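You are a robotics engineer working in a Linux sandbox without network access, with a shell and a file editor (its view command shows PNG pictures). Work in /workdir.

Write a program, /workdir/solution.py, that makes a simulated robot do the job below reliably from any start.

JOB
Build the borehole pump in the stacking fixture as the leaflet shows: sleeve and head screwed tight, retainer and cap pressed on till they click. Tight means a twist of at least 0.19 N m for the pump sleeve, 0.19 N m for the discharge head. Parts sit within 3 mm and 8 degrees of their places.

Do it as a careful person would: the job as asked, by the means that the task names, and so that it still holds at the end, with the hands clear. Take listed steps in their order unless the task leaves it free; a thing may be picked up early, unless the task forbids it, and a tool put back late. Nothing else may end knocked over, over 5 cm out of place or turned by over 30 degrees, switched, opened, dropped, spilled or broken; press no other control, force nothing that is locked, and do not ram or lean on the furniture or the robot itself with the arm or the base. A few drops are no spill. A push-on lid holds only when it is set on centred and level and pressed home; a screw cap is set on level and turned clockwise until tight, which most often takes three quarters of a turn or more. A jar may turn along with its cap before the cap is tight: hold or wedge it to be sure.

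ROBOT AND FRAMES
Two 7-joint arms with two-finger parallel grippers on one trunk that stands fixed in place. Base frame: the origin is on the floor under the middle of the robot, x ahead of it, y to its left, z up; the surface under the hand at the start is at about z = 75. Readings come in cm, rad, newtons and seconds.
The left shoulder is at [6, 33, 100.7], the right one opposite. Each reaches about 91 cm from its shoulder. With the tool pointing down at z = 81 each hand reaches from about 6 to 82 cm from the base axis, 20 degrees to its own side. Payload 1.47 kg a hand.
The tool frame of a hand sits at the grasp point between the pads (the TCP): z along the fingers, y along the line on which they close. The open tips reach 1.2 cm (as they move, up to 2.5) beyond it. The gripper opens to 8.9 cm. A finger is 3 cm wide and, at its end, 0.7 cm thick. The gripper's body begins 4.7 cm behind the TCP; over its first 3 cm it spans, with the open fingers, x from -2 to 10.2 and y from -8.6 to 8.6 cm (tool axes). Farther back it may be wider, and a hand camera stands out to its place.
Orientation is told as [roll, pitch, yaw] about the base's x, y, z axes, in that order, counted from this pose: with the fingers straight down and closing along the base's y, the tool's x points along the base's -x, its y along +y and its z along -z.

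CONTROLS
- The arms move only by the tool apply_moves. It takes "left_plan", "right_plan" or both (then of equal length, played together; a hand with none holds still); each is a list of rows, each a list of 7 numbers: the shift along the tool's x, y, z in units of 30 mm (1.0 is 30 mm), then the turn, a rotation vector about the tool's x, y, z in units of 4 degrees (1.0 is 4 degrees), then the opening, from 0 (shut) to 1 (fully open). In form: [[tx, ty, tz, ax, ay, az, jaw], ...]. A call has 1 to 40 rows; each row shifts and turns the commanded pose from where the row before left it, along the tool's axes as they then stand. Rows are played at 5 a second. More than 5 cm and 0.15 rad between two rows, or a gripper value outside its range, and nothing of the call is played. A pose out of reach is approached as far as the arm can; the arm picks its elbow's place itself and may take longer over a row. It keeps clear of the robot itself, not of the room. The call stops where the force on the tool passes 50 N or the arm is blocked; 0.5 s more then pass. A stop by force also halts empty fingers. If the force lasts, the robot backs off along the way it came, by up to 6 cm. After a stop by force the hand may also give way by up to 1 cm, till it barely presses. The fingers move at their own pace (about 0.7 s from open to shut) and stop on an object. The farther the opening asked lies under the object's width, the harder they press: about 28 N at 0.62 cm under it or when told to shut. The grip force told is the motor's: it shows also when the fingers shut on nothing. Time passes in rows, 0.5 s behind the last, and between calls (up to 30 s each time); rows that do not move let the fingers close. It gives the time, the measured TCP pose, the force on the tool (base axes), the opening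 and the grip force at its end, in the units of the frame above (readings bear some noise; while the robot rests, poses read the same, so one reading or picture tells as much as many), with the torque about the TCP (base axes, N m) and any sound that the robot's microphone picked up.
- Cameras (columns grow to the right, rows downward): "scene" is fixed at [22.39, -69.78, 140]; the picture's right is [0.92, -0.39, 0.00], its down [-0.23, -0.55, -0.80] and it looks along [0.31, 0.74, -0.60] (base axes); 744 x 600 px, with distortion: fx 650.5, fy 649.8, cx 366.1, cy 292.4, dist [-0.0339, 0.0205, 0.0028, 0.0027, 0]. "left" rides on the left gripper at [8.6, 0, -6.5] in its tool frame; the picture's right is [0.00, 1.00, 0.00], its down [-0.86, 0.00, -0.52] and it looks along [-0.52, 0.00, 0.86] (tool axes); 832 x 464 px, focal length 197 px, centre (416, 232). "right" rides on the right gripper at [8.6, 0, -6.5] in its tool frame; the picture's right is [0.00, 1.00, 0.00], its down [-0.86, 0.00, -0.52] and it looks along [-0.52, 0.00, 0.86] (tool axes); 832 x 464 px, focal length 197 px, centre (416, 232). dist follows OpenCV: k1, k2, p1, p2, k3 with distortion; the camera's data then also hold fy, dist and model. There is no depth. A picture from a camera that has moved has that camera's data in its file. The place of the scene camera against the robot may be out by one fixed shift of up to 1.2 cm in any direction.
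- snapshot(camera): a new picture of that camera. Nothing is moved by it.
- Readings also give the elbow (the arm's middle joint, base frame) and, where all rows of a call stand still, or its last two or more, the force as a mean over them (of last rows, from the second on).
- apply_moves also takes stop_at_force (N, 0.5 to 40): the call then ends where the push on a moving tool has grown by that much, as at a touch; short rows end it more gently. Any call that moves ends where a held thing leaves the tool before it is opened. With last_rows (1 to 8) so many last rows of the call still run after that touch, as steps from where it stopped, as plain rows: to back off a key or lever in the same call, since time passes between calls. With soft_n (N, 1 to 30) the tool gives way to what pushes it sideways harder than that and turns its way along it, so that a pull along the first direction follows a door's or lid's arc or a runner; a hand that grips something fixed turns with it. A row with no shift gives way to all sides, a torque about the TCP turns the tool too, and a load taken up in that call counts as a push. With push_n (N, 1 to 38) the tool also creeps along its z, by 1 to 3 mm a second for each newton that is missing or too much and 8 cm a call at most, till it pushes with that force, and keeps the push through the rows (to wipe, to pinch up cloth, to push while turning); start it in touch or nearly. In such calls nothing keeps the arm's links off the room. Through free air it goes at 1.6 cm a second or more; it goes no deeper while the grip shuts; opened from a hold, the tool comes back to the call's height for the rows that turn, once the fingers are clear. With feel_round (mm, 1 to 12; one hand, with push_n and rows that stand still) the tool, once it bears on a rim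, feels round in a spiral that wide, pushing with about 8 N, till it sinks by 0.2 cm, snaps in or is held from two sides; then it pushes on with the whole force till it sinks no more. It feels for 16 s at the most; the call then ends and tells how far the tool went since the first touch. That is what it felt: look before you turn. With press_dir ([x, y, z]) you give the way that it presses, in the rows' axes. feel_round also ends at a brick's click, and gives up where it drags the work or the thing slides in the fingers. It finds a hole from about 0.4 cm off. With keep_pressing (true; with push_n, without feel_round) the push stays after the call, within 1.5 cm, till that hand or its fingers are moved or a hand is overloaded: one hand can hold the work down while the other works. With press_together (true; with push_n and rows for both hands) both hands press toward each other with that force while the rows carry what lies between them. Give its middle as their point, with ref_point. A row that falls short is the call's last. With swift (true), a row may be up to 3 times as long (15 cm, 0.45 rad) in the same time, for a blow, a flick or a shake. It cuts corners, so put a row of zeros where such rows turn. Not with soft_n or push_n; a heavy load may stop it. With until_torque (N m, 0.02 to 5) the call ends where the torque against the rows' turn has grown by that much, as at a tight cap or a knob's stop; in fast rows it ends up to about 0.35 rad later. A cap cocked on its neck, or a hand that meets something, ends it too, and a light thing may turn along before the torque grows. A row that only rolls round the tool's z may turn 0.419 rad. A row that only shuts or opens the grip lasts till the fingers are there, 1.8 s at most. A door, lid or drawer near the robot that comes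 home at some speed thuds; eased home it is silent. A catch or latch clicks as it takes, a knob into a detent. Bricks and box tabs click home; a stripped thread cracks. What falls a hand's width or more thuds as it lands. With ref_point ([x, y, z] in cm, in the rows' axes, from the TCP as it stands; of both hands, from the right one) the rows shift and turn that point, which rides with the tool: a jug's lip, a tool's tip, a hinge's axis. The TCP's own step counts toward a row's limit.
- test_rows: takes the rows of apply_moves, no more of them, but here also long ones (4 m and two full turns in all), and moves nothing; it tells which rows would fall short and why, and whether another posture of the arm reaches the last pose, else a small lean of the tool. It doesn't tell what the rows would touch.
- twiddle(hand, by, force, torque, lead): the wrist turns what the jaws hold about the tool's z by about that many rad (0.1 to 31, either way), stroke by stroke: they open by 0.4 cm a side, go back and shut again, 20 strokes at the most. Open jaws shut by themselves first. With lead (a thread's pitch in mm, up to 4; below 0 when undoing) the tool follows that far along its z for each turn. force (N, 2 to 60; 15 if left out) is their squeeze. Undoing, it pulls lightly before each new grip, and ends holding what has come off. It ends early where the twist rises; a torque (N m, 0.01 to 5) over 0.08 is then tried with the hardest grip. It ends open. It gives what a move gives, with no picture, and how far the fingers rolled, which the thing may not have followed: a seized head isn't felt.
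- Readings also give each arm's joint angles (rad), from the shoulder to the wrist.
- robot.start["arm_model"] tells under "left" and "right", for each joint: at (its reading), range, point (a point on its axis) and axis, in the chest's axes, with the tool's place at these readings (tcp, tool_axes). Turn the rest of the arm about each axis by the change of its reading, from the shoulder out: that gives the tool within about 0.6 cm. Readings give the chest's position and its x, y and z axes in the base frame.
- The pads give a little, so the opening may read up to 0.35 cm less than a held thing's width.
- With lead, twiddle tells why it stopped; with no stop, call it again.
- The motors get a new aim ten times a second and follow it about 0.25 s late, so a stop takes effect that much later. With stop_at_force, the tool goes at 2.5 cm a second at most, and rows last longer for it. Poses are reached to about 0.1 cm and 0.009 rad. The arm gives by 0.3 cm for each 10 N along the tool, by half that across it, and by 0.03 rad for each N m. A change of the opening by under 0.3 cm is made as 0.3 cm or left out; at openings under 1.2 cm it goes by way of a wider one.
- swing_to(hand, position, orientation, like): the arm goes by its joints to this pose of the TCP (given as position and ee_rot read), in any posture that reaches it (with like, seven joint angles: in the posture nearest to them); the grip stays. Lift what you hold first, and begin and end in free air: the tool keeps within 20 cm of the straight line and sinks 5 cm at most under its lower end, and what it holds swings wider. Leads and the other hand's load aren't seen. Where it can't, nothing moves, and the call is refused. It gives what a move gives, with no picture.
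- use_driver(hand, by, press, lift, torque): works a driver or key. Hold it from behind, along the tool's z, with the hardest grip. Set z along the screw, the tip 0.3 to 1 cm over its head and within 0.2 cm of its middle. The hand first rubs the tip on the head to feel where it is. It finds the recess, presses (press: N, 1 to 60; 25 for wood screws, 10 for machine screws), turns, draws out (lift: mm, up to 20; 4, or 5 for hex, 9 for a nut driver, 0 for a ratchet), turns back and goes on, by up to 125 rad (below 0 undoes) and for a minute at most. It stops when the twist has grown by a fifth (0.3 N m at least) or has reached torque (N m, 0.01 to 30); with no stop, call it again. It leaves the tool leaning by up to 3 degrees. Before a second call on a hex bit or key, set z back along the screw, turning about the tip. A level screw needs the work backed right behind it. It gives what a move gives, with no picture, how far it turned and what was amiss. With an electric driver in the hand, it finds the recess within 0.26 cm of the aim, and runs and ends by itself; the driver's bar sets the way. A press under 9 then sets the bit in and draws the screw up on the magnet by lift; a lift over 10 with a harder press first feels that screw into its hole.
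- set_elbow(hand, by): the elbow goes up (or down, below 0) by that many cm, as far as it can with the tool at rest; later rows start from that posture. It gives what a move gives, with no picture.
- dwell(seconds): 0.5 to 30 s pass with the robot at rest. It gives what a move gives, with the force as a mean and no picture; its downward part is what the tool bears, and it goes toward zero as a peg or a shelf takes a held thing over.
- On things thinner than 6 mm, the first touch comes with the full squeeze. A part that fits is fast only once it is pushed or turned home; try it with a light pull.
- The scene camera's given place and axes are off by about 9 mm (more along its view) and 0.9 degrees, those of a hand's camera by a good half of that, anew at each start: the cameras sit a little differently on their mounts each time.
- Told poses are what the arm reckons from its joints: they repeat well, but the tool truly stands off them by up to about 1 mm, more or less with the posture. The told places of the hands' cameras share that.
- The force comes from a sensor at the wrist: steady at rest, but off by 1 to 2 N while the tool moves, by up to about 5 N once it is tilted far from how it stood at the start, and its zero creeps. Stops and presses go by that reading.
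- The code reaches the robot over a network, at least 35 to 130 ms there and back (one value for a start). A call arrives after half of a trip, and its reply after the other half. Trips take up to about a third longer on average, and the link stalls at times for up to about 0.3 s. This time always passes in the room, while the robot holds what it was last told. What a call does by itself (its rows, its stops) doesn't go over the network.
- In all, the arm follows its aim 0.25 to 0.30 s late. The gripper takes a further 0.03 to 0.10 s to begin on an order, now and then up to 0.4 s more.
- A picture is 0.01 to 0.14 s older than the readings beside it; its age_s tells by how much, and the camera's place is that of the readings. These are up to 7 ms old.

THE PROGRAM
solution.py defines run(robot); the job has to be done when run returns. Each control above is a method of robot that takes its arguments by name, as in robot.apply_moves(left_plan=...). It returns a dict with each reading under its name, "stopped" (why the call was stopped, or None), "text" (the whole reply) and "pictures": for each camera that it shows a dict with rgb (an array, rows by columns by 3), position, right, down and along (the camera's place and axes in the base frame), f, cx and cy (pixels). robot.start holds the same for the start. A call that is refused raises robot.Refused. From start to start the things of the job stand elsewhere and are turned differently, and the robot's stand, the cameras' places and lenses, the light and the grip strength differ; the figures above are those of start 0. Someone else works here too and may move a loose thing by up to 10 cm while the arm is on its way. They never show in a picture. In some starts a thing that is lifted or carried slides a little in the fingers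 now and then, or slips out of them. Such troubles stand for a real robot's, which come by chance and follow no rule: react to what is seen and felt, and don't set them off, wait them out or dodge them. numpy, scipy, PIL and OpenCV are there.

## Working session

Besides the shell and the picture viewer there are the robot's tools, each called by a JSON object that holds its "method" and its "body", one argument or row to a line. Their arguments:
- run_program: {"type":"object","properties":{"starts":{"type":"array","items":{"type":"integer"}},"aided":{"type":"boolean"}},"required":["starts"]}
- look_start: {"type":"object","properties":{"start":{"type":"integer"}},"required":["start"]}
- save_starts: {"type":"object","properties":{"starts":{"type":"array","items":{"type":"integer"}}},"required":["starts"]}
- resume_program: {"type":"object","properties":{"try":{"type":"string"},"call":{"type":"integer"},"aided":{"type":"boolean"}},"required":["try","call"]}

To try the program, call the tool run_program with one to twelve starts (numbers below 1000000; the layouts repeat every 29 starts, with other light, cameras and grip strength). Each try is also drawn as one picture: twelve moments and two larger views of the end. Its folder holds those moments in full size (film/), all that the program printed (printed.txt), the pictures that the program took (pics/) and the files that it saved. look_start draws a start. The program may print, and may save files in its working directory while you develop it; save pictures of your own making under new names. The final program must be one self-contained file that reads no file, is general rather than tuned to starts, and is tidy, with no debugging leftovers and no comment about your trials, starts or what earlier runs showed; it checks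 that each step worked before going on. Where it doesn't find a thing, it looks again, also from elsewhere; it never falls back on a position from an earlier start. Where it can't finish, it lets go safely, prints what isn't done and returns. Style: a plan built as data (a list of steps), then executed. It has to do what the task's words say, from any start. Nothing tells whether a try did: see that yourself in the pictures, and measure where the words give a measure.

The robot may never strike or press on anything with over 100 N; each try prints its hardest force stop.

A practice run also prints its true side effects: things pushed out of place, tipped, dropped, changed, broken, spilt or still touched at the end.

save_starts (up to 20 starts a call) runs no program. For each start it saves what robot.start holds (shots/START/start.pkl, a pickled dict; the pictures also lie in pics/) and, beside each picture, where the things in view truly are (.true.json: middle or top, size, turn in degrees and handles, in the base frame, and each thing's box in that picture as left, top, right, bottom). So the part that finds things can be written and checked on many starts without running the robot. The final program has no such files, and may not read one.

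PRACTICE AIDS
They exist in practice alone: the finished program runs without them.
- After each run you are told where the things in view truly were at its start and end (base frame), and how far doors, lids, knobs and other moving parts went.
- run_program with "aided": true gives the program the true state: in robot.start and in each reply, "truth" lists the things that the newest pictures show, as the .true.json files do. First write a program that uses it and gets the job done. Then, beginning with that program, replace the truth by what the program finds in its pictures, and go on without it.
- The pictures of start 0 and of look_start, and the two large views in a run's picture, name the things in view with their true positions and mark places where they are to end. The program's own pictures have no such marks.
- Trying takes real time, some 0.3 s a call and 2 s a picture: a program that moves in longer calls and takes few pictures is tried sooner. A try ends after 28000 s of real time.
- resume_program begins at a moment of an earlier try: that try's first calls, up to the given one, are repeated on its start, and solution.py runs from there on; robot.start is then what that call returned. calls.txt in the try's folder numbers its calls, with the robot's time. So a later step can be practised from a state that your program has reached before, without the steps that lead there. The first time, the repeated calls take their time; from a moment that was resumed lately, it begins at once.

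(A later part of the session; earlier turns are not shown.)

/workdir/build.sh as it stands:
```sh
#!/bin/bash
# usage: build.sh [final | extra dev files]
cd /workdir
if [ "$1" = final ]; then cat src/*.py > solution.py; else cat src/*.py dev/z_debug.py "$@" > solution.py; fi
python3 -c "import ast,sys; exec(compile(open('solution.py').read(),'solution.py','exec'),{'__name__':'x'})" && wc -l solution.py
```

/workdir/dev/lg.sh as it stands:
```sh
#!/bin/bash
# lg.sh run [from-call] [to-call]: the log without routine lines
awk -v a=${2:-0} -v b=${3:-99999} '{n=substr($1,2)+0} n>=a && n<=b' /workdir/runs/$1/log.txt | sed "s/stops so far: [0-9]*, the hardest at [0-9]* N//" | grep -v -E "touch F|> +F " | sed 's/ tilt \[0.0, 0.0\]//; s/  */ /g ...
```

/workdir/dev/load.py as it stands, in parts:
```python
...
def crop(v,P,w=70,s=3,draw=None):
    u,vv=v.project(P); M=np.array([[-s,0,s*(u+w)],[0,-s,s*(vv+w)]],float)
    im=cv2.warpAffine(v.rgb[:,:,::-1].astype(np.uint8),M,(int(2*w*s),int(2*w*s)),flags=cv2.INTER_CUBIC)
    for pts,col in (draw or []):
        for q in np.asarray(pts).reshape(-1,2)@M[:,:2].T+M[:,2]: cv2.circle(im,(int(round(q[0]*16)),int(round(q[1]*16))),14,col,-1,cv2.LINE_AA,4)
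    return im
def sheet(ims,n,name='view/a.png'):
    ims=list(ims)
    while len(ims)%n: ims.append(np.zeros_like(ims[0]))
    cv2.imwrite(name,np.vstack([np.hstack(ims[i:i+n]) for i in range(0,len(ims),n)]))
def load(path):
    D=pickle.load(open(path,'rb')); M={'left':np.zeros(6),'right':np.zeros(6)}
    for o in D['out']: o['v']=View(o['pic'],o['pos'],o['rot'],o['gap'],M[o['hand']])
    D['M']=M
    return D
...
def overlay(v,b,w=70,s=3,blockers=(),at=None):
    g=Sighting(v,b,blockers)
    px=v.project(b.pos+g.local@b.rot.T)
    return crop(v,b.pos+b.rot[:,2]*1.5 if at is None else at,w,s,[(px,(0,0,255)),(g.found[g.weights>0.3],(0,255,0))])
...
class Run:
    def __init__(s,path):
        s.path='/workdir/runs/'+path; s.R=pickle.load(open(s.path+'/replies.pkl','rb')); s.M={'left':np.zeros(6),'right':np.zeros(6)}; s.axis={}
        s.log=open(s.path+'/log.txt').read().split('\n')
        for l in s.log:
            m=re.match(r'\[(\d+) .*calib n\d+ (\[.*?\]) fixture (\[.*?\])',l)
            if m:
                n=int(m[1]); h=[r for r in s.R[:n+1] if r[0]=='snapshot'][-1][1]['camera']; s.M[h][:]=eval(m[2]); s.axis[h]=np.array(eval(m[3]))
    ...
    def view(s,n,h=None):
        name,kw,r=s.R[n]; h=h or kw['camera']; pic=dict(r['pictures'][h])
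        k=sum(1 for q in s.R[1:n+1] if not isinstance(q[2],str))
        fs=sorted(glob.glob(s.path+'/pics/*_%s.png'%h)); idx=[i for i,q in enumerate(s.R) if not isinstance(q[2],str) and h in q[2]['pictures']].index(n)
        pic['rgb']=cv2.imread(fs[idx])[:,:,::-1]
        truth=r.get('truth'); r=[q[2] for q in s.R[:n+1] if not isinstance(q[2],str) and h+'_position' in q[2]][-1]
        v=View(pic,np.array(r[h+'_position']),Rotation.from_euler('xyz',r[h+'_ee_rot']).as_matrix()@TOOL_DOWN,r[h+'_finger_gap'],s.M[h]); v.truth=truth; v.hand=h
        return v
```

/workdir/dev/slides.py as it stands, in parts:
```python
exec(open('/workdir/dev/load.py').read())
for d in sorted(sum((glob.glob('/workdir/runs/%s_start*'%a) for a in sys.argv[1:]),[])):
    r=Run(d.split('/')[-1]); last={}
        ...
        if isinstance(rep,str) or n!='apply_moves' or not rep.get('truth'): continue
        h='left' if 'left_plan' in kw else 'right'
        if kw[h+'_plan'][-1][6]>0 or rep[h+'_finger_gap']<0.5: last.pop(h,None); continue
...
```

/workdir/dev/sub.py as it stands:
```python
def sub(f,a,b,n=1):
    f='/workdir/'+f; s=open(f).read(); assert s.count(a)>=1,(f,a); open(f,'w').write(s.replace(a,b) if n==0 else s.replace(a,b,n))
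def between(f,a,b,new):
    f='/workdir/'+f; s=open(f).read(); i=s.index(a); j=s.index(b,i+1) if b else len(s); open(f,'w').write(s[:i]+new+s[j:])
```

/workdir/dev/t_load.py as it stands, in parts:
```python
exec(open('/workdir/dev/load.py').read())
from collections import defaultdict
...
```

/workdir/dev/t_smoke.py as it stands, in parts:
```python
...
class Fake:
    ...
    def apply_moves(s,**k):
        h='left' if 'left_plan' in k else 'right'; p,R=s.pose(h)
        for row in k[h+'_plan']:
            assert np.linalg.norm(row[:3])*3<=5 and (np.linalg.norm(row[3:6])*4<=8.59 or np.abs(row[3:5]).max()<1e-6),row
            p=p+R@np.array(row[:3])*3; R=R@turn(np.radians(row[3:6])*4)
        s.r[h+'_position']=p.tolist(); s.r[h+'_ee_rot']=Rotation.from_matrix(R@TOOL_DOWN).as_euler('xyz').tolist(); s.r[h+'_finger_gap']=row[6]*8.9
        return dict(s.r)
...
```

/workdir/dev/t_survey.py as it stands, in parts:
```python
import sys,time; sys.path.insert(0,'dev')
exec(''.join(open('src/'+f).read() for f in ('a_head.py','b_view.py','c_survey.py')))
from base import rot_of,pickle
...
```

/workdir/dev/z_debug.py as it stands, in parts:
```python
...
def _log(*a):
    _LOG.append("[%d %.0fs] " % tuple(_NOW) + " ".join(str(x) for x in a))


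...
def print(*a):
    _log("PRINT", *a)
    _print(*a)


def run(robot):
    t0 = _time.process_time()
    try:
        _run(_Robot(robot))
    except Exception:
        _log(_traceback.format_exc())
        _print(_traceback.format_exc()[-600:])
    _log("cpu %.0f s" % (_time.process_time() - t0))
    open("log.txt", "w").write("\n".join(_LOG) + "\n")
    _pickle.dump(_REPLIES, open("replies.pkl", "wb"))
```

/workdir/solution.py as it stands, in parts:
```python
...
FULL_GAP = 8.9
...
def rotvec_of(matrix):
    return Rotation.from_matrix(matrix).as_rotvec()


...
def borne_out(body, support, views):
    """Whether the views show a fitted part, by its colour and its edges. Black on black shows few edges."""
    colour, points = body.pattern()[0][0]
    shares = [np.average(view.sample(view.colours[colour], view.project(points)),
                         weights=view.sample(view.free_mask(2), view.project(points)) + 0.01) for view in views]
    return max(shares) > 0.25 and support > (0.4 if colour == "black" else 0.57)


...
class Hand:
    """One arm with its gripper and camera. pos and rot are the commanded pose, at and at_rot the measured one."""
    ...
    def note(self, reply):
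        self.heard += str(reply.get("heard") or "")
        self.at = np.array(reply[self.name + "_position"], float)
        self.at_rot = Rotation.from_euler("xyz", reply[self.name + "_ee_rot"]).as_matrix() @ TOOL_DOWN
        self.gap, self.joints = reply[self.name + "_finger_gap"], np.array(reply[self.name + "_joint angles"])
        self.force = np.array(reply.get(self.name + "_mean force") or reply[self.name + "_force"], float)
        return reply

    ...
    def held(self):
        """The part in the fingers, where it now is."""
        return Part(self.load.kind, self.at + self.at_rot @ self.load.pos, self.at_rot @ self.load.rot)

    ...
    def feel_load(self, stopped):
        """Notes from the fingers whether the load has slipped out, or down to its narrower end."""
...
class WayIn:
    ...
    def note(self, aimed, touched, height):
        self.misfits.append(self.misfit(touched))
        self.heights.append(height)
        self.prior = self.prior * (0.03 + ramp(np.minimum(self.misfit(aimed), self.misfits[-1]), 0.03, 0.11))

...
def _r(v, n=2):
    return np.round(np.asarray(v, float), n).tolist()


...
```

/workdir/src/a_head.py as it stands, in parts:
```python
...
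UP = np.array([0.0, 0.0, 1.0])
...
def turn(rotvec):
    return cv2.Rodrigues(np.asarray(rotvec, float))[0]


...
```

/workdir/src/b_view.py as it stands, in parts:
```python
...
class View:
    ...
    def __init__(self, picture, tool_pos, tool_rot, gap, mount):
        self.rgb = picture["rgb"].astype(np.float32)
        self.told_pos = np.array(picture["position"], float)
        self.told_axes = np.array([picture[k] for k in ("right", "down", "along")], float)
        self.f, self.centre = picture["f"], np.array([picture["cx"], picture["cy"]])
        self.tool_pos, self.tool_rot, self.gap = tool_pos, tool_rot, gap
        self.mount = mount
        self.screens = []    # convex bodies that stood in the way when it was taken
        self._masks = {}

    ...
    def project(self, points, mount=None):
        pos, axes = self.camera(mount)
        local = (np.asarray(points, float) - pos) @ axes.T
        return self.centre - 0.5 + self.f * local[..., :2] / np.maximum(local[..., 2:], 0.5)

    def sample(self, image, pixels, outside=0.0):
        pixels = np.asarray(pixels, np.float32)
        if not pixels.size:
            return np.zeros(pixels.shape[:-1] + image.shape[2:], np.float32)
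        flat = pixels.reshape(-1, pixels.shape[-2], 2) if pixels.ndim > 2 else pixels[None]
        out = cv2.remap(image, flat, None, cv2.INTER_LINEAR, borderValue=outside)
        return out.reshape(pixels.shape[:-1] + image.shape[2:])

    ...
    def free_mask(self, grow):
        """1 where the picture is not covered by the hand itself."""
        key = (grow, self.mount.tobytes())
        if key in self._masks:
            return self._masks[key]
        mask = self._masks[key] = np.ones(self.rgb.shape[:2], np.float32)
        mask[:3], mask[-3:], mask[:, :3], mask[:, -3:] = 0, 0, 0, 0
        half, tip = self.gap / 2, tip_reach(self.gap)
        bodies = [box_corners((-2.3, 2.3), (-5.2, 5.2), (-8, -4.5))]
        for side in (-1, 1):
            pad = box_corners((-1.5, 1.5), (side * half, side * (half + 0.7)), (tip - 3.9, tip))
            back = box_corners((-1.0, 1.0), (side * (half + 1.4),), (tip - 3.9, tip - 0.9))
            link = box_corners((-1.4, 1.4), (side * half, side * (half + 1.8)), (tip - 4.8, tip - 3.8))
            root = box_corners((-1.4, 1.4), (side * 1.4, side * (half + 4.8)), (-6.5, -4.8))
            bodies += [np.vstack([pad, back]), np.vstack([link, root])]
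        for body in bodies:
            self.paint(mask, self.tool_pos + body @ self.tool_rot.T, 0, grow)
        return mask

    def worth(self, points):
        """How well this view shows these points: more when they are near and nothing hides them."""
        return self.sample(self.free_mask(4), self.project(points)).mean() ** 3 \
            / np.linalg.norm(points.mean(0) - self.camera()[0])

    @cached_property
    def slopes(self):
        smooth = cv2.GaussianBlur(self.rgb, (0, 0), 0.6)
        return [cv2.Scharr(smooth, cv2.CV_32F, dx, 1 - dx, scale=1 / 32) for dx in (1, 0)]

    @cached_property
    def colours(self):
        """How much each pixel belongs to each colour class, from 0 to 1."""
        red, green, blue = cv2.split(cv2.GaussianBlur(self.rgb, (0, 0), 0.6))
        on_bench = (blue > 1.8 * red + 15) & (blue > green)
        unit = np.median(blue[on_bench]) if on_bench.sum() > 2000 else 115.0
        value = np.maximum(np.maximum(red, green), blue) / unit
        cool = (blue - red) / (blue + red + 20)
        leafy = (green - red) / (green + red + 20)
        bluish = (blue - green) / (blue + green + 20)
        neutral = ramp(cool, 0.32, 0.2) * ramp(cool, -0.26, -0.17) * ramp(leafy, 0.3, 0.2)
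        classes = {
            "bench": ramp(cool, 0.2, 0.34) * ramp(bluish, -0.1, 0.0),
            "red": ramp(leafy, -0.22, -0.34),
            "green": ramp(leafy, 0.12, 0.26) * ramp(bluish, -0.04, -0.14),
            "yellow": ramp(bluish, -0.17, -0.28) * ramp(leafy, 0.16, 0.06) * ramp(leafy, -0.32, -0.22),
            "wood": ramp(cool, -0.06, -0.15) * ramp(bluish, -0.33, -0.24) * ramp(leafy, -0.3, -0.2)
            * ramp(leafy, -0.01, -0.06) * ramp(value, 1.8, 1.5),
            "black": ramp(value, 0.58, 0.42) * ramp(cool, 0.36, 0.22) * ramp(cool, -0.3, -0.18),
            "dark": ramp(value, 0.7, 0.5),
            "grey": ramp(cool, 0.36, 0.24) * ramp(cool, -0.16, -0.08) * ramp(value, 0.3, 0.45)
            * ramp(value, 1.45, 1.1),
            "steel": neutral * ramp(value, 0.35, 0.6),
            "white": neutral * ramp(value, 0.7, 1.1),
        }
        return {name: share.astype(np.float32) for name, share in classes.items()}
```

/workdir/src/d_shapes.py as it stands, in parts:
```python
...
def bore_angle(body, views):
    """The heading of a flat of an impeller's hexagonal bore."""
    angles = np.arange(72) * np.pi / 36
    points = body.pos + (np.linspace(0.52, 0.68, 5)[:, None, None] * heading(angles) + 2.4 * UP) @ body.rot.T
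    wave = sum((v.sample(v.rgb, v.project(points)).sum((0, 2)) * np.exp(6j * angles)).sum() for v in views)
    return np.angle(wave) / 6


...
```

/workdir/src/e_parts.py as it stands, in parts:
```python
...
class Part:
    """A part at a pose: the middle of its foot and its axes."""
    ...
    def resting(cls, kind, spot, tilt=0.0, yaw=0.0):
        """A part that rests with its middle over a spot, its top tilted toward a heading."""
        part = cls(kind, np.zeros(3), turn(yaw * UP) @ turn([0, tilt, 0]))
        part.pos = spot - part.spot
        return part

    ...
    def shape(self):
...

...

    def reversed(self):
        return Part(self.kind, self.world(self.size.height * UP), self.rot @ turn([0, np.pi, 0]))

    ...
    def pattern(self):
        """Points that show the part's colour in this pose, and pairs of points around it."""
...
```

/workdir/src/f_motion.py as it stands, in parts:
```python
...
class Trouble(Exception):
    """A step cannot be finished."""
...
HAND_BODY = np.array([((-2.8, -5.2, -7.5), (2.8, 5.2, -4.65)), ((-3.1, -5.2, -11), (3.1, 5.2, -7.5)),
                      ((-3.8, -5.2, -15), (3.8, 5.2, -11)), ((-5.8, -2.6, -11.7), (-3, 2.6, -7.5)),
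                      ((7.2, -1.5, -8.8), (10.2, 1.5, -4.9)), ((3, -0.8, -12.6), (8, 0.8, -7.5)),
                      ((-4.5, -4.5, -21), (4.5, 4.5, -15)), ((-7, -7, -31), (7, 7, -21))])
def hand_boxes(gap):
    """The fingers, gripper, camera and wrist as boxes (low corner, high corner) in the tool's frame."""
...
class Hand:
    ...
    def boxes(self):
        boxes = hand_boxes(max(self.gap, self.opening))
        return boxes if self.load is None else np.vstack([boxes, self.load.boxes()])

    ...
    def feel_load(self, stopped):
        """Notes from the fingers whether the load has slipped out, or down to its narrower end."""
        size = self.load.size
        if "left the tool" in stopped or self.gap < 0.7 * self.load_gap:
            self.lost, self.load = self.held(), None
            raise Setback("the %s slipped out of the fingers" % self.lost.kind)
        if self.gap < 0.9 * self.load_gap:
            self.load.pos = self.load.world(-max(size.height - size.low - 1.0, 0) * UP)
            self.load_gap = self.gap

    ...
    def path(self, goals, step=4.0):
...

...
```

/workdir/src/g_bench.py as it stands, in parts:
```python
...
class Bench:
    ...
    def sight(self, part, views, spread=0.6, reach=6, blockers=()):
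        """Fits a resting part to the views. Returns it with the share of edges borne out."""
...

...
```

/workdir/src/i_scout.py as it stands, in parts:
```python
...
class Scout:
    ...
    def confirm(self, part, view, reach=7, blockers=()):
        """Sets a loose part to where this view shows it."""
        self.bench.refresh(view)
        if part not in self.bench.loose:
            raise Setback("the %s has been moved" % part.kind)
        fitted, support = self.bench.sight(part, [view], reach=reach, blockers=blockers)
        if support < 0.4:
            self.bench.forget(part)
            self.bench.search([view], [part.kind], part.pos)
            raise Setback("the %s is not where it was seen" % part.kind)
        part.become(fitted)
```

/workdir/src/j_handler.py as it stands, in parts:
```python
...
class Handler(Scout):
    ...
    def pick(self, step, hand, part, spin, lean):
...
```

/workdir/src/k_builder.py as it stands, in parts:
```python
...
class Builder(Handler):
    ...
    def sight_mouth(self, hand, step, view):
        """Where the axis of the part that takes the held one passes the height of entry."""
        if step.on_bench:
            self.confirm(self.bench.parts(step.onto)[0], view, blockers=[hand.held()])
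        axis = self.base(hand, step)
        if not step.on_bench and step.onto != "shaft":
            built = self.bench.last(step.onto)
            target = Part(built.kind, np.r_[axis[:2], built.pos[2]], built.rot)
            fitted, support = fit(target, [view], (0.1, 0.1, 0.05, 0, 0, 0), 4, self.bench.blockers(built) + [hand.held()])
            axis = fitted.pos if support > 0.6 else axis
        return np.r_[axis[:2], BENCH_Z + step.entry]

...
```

```bash
cd /workdir && python3 - <<'E'
exec(open('dev/sub.py').read())
sub('src/f_motion.py','''        boxes = hand_boxes(max(self.gap, self.opening))
        return boxes if self.load is None else np.vstack([boxes, self.load.boxes()])''','''        """The room that the hand takes up with its load, or while its fingers go to the opening asked."""
        if self.load is not None:
            return np.vstack([hand_boxes(self.gap), self.load.boxes()])
        gaps = np.linspace(self.gap, self.opening, int(abs(self.gap - self.opening) / 2 + 1.8))
        return np.vstack([HAND_BODY] + [hand_boxes(gap)[len(HAND_BODY):] for gap in gaps])''')
sub('src/k_builder.py','''            axis = fitted.pos if support > 0.6 else axis''','''            if support < 0.25:
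                raise Trouble("the %s is no longer in its place" % step.onto)
            axis = fitted.pos if support > 0.6 else axis''')
sub('src/b_view.py','self.rgb = picture["rgb"].astype(np.float32)','self.rgb = picture["rgb"]')
sub('src/b_view.py','''        key = (grow, self.mount.tobytes())
        if key in self._masks:
            return self._masks[key]
        mask = self._masks[key] = np.ones(self.rgb.shape[:2], np.float32)
''','''        mount, mask = self._masks.get(grow, (None, None))
        if mount == self.mount.tobytes():
            return mask
        mask = np.ones(self.rgb.shape[:2], np.float32)
        self._masks[grow] = (self.mount.tobytes(), mask)
''')
sub('src/b_view.py','''    @cached_property
    def slopes(self):
        smooth = cv2.GaussianBlur(self.rgb, (0, 0), 0.6)
        return [cv2.Scharr(smooth, cv2.CV_32F, dx, 1 - dx, scale=1 / 32) for dx in (1, 0)]

    @cached_property
    def colours(self):
        """How much each pixel belongs to each colour class, from 0 to 1."""
        red, green, blue = cv2.split(cv2.GaussianBlur(self.rgb, (0, 0), 0.6))
''','''    def smooth(self):
        return cv2.GaussianBlur(self.rgb.astype(np.float32), (0, 0), 0.6)

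    @cached_property
    def slopes(self):
        return [cv2.Scharr(self.smooth(), cv2.CV_32F, dx, 1 - dx, scale=1 / 32) for dx in (1, 0)]

    def colour(self, name):
        """How much each pixel belongs to a colour class, from 0 to 1."""
        return self.classes[name] * np.float32(1 / 255)

    @cached_property
    def classes(self):
        red, green, blue = cv2.split(self.smooth())
''')
sub('src/b_view.py','return {name: share.astype(np.float32) for name, share in classes.items()}','return {name: (255 * share + 0.5).astype(np.uint8) for name, share in classes.items()}')
import re
for f in ('c_survey','d_fit','g_bench'):
    s=open('src/%s.py'%f).read(); s=re.sub(r'\.colours\[([^\]]*)\]',r'.colour(\1)',s); open('src/%s.py'%f,'w').write(s)
sub('src/d_fit.py','v.sample(v.rgb, v.project(points))','v.sample(v.rgb.astype(np.float32), v.project(points))')
sub('dev/z_debug.py','_log("cpu %.0f s" % (_time.process_time() - t0))','_log("cpu %.0f s, peak %.0f MB" % (_time.process_time() - t0, __import__("resource").getrusage(0).ru_maxrss / 1024))')
E
grep -n "colours" src/*.py; ./build.sh
for s in 13 15 22 17; do echo == $s; W=170 dev/lg.sh 019_start$s | grep -B4 -A3 -E "second look|met something|not where" | grep -v r14; done
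```

```text
2131 solution.py
== 13
[61 259s] fit housing r4 sup 0.75 at [58.09, 4.97, 75.99] d [0.02, -0.01, -0.01]
[61 259s] mouth-axis [0.02, -0.01, 6.6] joints [0.4, 0.3, 0.1, 1.7, -0.0, 1.1, -0.0]
[66 276s] lowered to 4.01 off axis [-0.0, 0.01] F [-0.8, -0.6, -0.1] gap 1.00
[69 280s] fit shaft r5 sup 0.56 at [58.2, 4.84, 78.99] d [0.12, -0.14, -0.01] tilt [-0.6, 0.6]
[69 280s] PRINT Trying again: the shaft needs a second look
[76 298s] on seat: shaft [58.0, 5.1, 79.0] tilt 1 yaw -88
[76 298s] recover -> True
[76 298s] BUILT shaft
--
[138 481s] BUILT impeller
[138 481s] choose right diffuser [39.3, -16.2, 75.0] tilt 0 yaw 0 spin 165 lean -0.60
[141 492s] fit diffuser r7 sup 0.94 at [39.18, -16.26, 75.0] d [-0.15, -0.06, 0.0]
[143 497s] <apply_moves> stopped in row 8 (right hand): the arm was blocked (arm near the robot's body) F [0.3, -0.6, 0.1] T [0.13, 0.02, 0.05]
[145 502s] PRINT Trying again: the fingers met something on their way down to the diffuser
[145 502s] choose right diffuser [50.1, -4.5, 75.0] tilt 0 yaw 0 spin 255 lean -0.60
[147 507s] fit diffuser r7 sup 0.80 at [49.9, -4.5, 75.0] d [-0.2, 0.03, 0.0]
[150 514s] fit diffuser r4 sup 0.84 at [49.9, -4.52, 75.0] d [0.0, -0.02, 0.0]
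== 15
[259 819s] mouth-axis [0.0, 0.0, 17.8] joints [-1.9, 0.4, 2.7, 2.5, -0.6, 0.5, 0.7]
[264 833s] lowered to 16.09 off axis [0.17, -0.08] F [-0.9, -0.5, 0.6] gap 4.81
[267 837s] fit bearing r5 sup 0.93 at [43.18, -0.0, 91.0] d [0.05, -0.02, -0.2] tilt [-0.0, 0.1]
[267 837s] PRINT Trying again: the bearing needs a second look
[274 854s] on seat: bearing [43.2, 0.0, 91.0] tilt 1 yaw 178
[274 854s] recover -> True
[274 854s] BUILT bearing
== 22
[315 1122s] fit head r4 sup 0.73 at [47.9, 0.03, 92.48] d [0.02, 0.03, -0.02]
[315 1122s] mouth-axis [0.02, 0.03, 22.5] joints [0.3, 0.1, 0.3, 1.8, -0.0, 1.3, -0.1]
[318 1134s] lowered to 19.72 off axis [-0.01, 0.04] F [-0.2, 0.2, 1.4] gap 1.18
[321 1138s] fit poppet r5 sup 0.55 at [47.91, -0.06, 94.67] d [0.03, -0.05, 0.07] tilt [0.0, -0.1]
[321 1138s] PRINT Trying again: the poppet needs a second look
[328 1158s] on seat: poppet [48.0, -0.0, 94.7] tilt 2 yaw -64
[328 1158s] recover -> True
[328 1158s] BUILT poppet
== 17
[25 132s] choose left sleeve [68.3, 16.8, 75.0] tilt 90 yaw 90 spin 180 lean -1.57
[27 140s] fit sleeve r7 sup 0.35 at [68.42, 9.92, 77.7] d [0.12, -0.23, 0.0] tilt [-2.0, 57.3]
[27 140s] forget sleeve [68.3, 16.8, 75.0] tilt 90 yaw 90 dropped False
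[27 140s] search ['sleeve'] -> []
[27 140s] PRINT Trying again: the sleeve is not where it was seen
[27 140s] choose left housing [36.0, 22.5, 75.0] tilt 0 yaw 0 spin 165 lean 0.00
[29 150s] fit housing r7 sup 0.82 at [35.83, 22.62, 75.0] d [-0.2, 0.14, 0.0]
[29 150s] foot_angle 58.5 n1Traceback (most recent call last):
  File "<stdin>", line 50, in <module>
  File "<string>", line 2, in sub
AssertionError: ('/workdir/src/d_fit.py', 'v.sample(v.rgb, v.project(points))')
```

```bash
cd /workdir && python3 - <<'E'
exec(open('dev/sub.py').read())
sub('src/d_shapes.py','v.sample(v.rgb, v.project(points))','v.sample(v.rgb.astype(np.float32), v.project(points))')
sub('dev/z_debug.py','_log("cpu %.0f s" % (_time.process_time() - t0))','_log("cpu %.0f s, peak %.0f MB" % (_time.process_time() - t0, __import__("resource").getrusage(0).ru_maxrss / 1024))')
sub('src/d_fit.py','''    return max(shares) > 0.25 and support > (0.4 if colour == "black" else 0.57)''','''    return support > 0.85 or (max(shares) > 0.2 and support > {"diffuser": 0.4, "impeller": 0.62}.get(body.kind, 0.5))''')
exec(open('/workdir/dev/load.py').read())
r=Run('019_start15'); v=r.view(267); p=Part('bearing',np.array([43.18,0,91.0]))
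px=v.project(p.pattern()[0][0][1]); print(v.sample(v.colour('yellow'),px).round(2))
a=crop(v,p.middle,70,3,[(px,(0,0,255))])
r=Run('019_start17'); v=r.view(27); q=Part.resting('sleeve',np.array([68.3,16.8,75]),np.pi/2,np.pi/2)
sheet([a,overlay(v,q,140,1.5,at=q.middle)],2)
E
./build.sh
```

```text
[0.   0.   0.   0.05 0.   0.05 0.   0.   1.   1.   0.8  0.   0.   0.   0.   0.   0.   0.  ]
2131 solution.py
```

View /workdir/view/a.png

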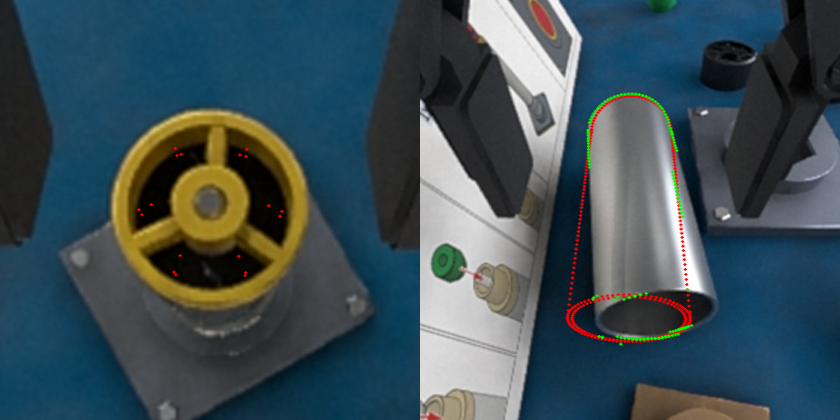

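```bash
cd /workdir && python3 - <<'E'
exec(open('dev/sub.py').read())
sub('src/e_parts.py','''    def reversed(self):''','''    def swung(self, angle):
        return Part(self.kind, self.middle + turn(angle * UP) @ (self.pos - self.middle), turn(angle * UP) @ self.rot)

    def reversed(self):''')
sub('src/i_scout.py','''        fitted, support = self.bench.sight(part, [view], reach=reach, blockers=blockers)
''','''        guesses = [part] + [part.swung(-0.1), part.swung(0.1)] * part.lying
        fitted, support = max((self.bench.sight(guess, [view], reach=reach, blockers=blockers) for guess in guesses),
                              key=lambda one: one[1])
''')
exec(open('/workdir/dev/load.py').read())
for d in sorted(sum((glob.glob('/workdir/runs/%s_start*'%a) for a in ('012','017','018','019')),[])):
    if not os.path.exists(d+'/replies.pkl'): continue
    R=pickle.load(open(d+'/replies.pkl','rb')); pick=None
    for i,(n,kw,rep) in enumerate(R):
        if isinstance(rep,str) or n!='apply_moves': continue
        h='left' if 'left_plan' in kw else 'right'; P=np.array(kw[h+'_plan'])
        if len(P)==2 and not P.any(): pick=(i,np.array(rep[h+'_position']),rep['time_s'])
        if 'left the tool' in (rep['stopped'] or '') and pick:
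            pos=np.array(rep[h+'_position']); t0=min(R[pick[0]][2]['truth'],key=lambda t:np.linalg.norm(t['centre']-pick[1]))
            later=[t for q in R[i:i+4] if not isinstance(q[2],str) for t in q[2].get('truth',[]) if t['name']==t0['name']]
            t1=min(later,key=lambda t:np.linalg.norm((t['centre']-pos)[:2])) if later else {}
            print(d[-11:],i,t0['name'].split()[-1],'call +%d'%(i-pick[0]),'dt %.1f'%(rep['time_s']-pick[2]),'moved',(pos-pick[1]).round(0),rep['stopped'][11:17],'of',len(P),'lands',t1 and (t1['centre']-pos)[:2].round(1),t1.get('tilt'))
E
```

```text
/012_start7 365 retainer call +2 dt 4.3 moved [-8. 20. 21.] row 10 of 15 lands [-6.9 -1.7] 0
017_start11 366 head call +1 dt 1.4 moved [0. 0. 3.] row 4  of 4 lands [-0.2  0.2] 0Traceback (most recent call last):
  File "<stdin>", line 20, in <module>
ValueError: min() iterable argument is empty
```

```bash
cd /workdir && cat > dev/slips.py <<'E'
exec(open('/workdir/dev/load.py').read())
for d in sorted(sum((glob.glob('/workdir/runs/%s_start*'%a) for a in sys.argv[1:]),[])):
    if not os.path.exists(d+'/replies.pkl'): continue
    R=pickle.load(open(d+'/replies.pkl','rb')); pick=None
    for i,(n,kw,rep) in enumerate(R):
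        if isinstance(rep,str) or n!='apply_moves': continue
        h='left' if 'left_plan' in kw else 'right'; P=np.array(kw[h+'_plan'])
        if len(P)==2 and not P[:,6].any() and np.abs(P).max()<1e-6: pick=(i,np.array(rep[h+'_position']),rep['time_s'])
        if 'left the tool' in (rep['stopped'] or '') and pick:
            pos=np.array(rep[h+'_position']); T=[t for q in R[pick[0]-3:pick[0]+1] for t in q[2].get('truth') or []]
            if not T: continue
            t0=min(T,key=lambda t:np.linalg.norm(t['centre']-pick[1]))
            later=[t for q in R[i:i+4] if not isinstance(q[2],str) for t in q[2].get('truth',[]) if t['name']==t0['name']]
            t1=min(later,key=lambda t:np.linalg.norm((t['centre']-pos)[:2])) if later else {}
            print(d[-11:],i,t0['name'].split()[-1],'call +%d'%(i-pick[0]),'dt %.1f'%(rep['time_s']-pick[2]),'moved',(pos-pick[1]).round(0),rep['stopped'][11:17],'of',len(P),'lands',t1 and (t1['centre']-pos)[:2].round(1),t1.get('tilt'))
E
python3 dev/slips.py 012 017 018 019
```

```text
/012_start7 365 retainer call +2 dt 4.3 moved [-8. 20. 21.] row 10 of 15 lands [-6.9 -1.7] 0
017_start11 366 head call +1 dt 1.4 moved [0. 0. 3.] row 4  of 4 lands [-0.2  0.2] 0
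/017_start4 612 head call +1 dt 1.5 moved [0. 0. 3.] row 4  of 4 lands [ 0.  -0.1] 0
/018_start2 282 sleeve call +2 dt 3.4 moved [ 0.  0. 10.] row 2  of 25 lands [2.6 1.3] 90
/018_start2 380 head call +1 dt 1.5 moved [ 0. -0.  3.] row 4  of 4 lands [ 0.1 -0.1] 0
/018_start4 140 diffuser call +2 dt 3.5 moved [ 3.  7. 16.] row 7  of 15 lands [-3.7 -6.7] 0
/018_start4 363 sleeve call +2 dt 3.0 moved [ 0. -0. 16.] row 4  of 12 lands [ 0. -1.] 0
019_start15 382 poppet call +1 dt 1.6 moved [0. 0. 1.] row 3  of 4 lands [-0.9 -1.4] 0
019_start17 303 sleeve call +2 dt 4.7 moved [ 0. -0. 17.] row 4  of 20 lands [ 0.8 -1.4] 90
019_start27 35 housing call +2 dt 4.8 moved [-1. -3. 18.] row 5  of 17 lands [1.2 2.7] 0
019_start27 268 sleeve call +2 dt 7.5 moved [-1.  0. 11.] row 4  of 31 lands [ 1.3 -0.1] 90
```

```bash
cd /workdir && cat > dev/x_drops.py <<'E'


# rehearsal of drop recovery: lets the load go now and then on its way
_play = Hand.play
_DROP = dict(rng=None, count=0, last=None)


def _dropping(self, poses, **options):
    if _DROP["rng"] is None:
        _DROP["rng"] = np.random.default_rng(int(abs(self.robot.start["left_position"][0] * 1000 + self.robot.start["right_position"][1] * 77)))
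    rng = _DROP["rng"]
    if self.load is not None and not options and len(poses) > 6 and _DROP["last"] is not self.origin \
            and np.linalg.norm(poses[-1][0] - self.pos) > 6:
        _DROP["last"] = self.origin
        if rng.uniform() < (0.14 if self.load.kind in ("impeller", "diffuser") else 0.4) and _DROP["count"] < 6:
            _DROP["count"] += 1
            k = int(rng.integers(2, max(3, min(10, 0.6 * len(poses)))))
            _play(self, poses[:k])
            stations = [(self.pos, self.rot)] + poses[k:k + 2]
            rows = [[*((p1 - p0) @ r0 / 3.0), *(np.degrees(rotvec_of(r0.T @ r1)) / 4), min(1, (self.gap + 2.2) / FULL_GAP)]
                    for (p0, r0), (p1, r1) in zip(stations, stations[1:])]
            self.note(self.robot.apply_moves(**{self.name + "_plan": np.array(rows).tolist()}))
            self.pos, self.rot = stations[-1]
            _log("DROP", self.load.kind, "at", _r(self.held().spot, 1))
            self.feel_load("left the tool")
    return _play(self, poses, **options)


Hand.play = _dropping
E
./build.sh dev/x_drops.py; tail -n 5 solution.py | head -3
```

```text
2165 solution.py
            self.feel_load("left the tool")
    return _play(self, poses, **options)
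```

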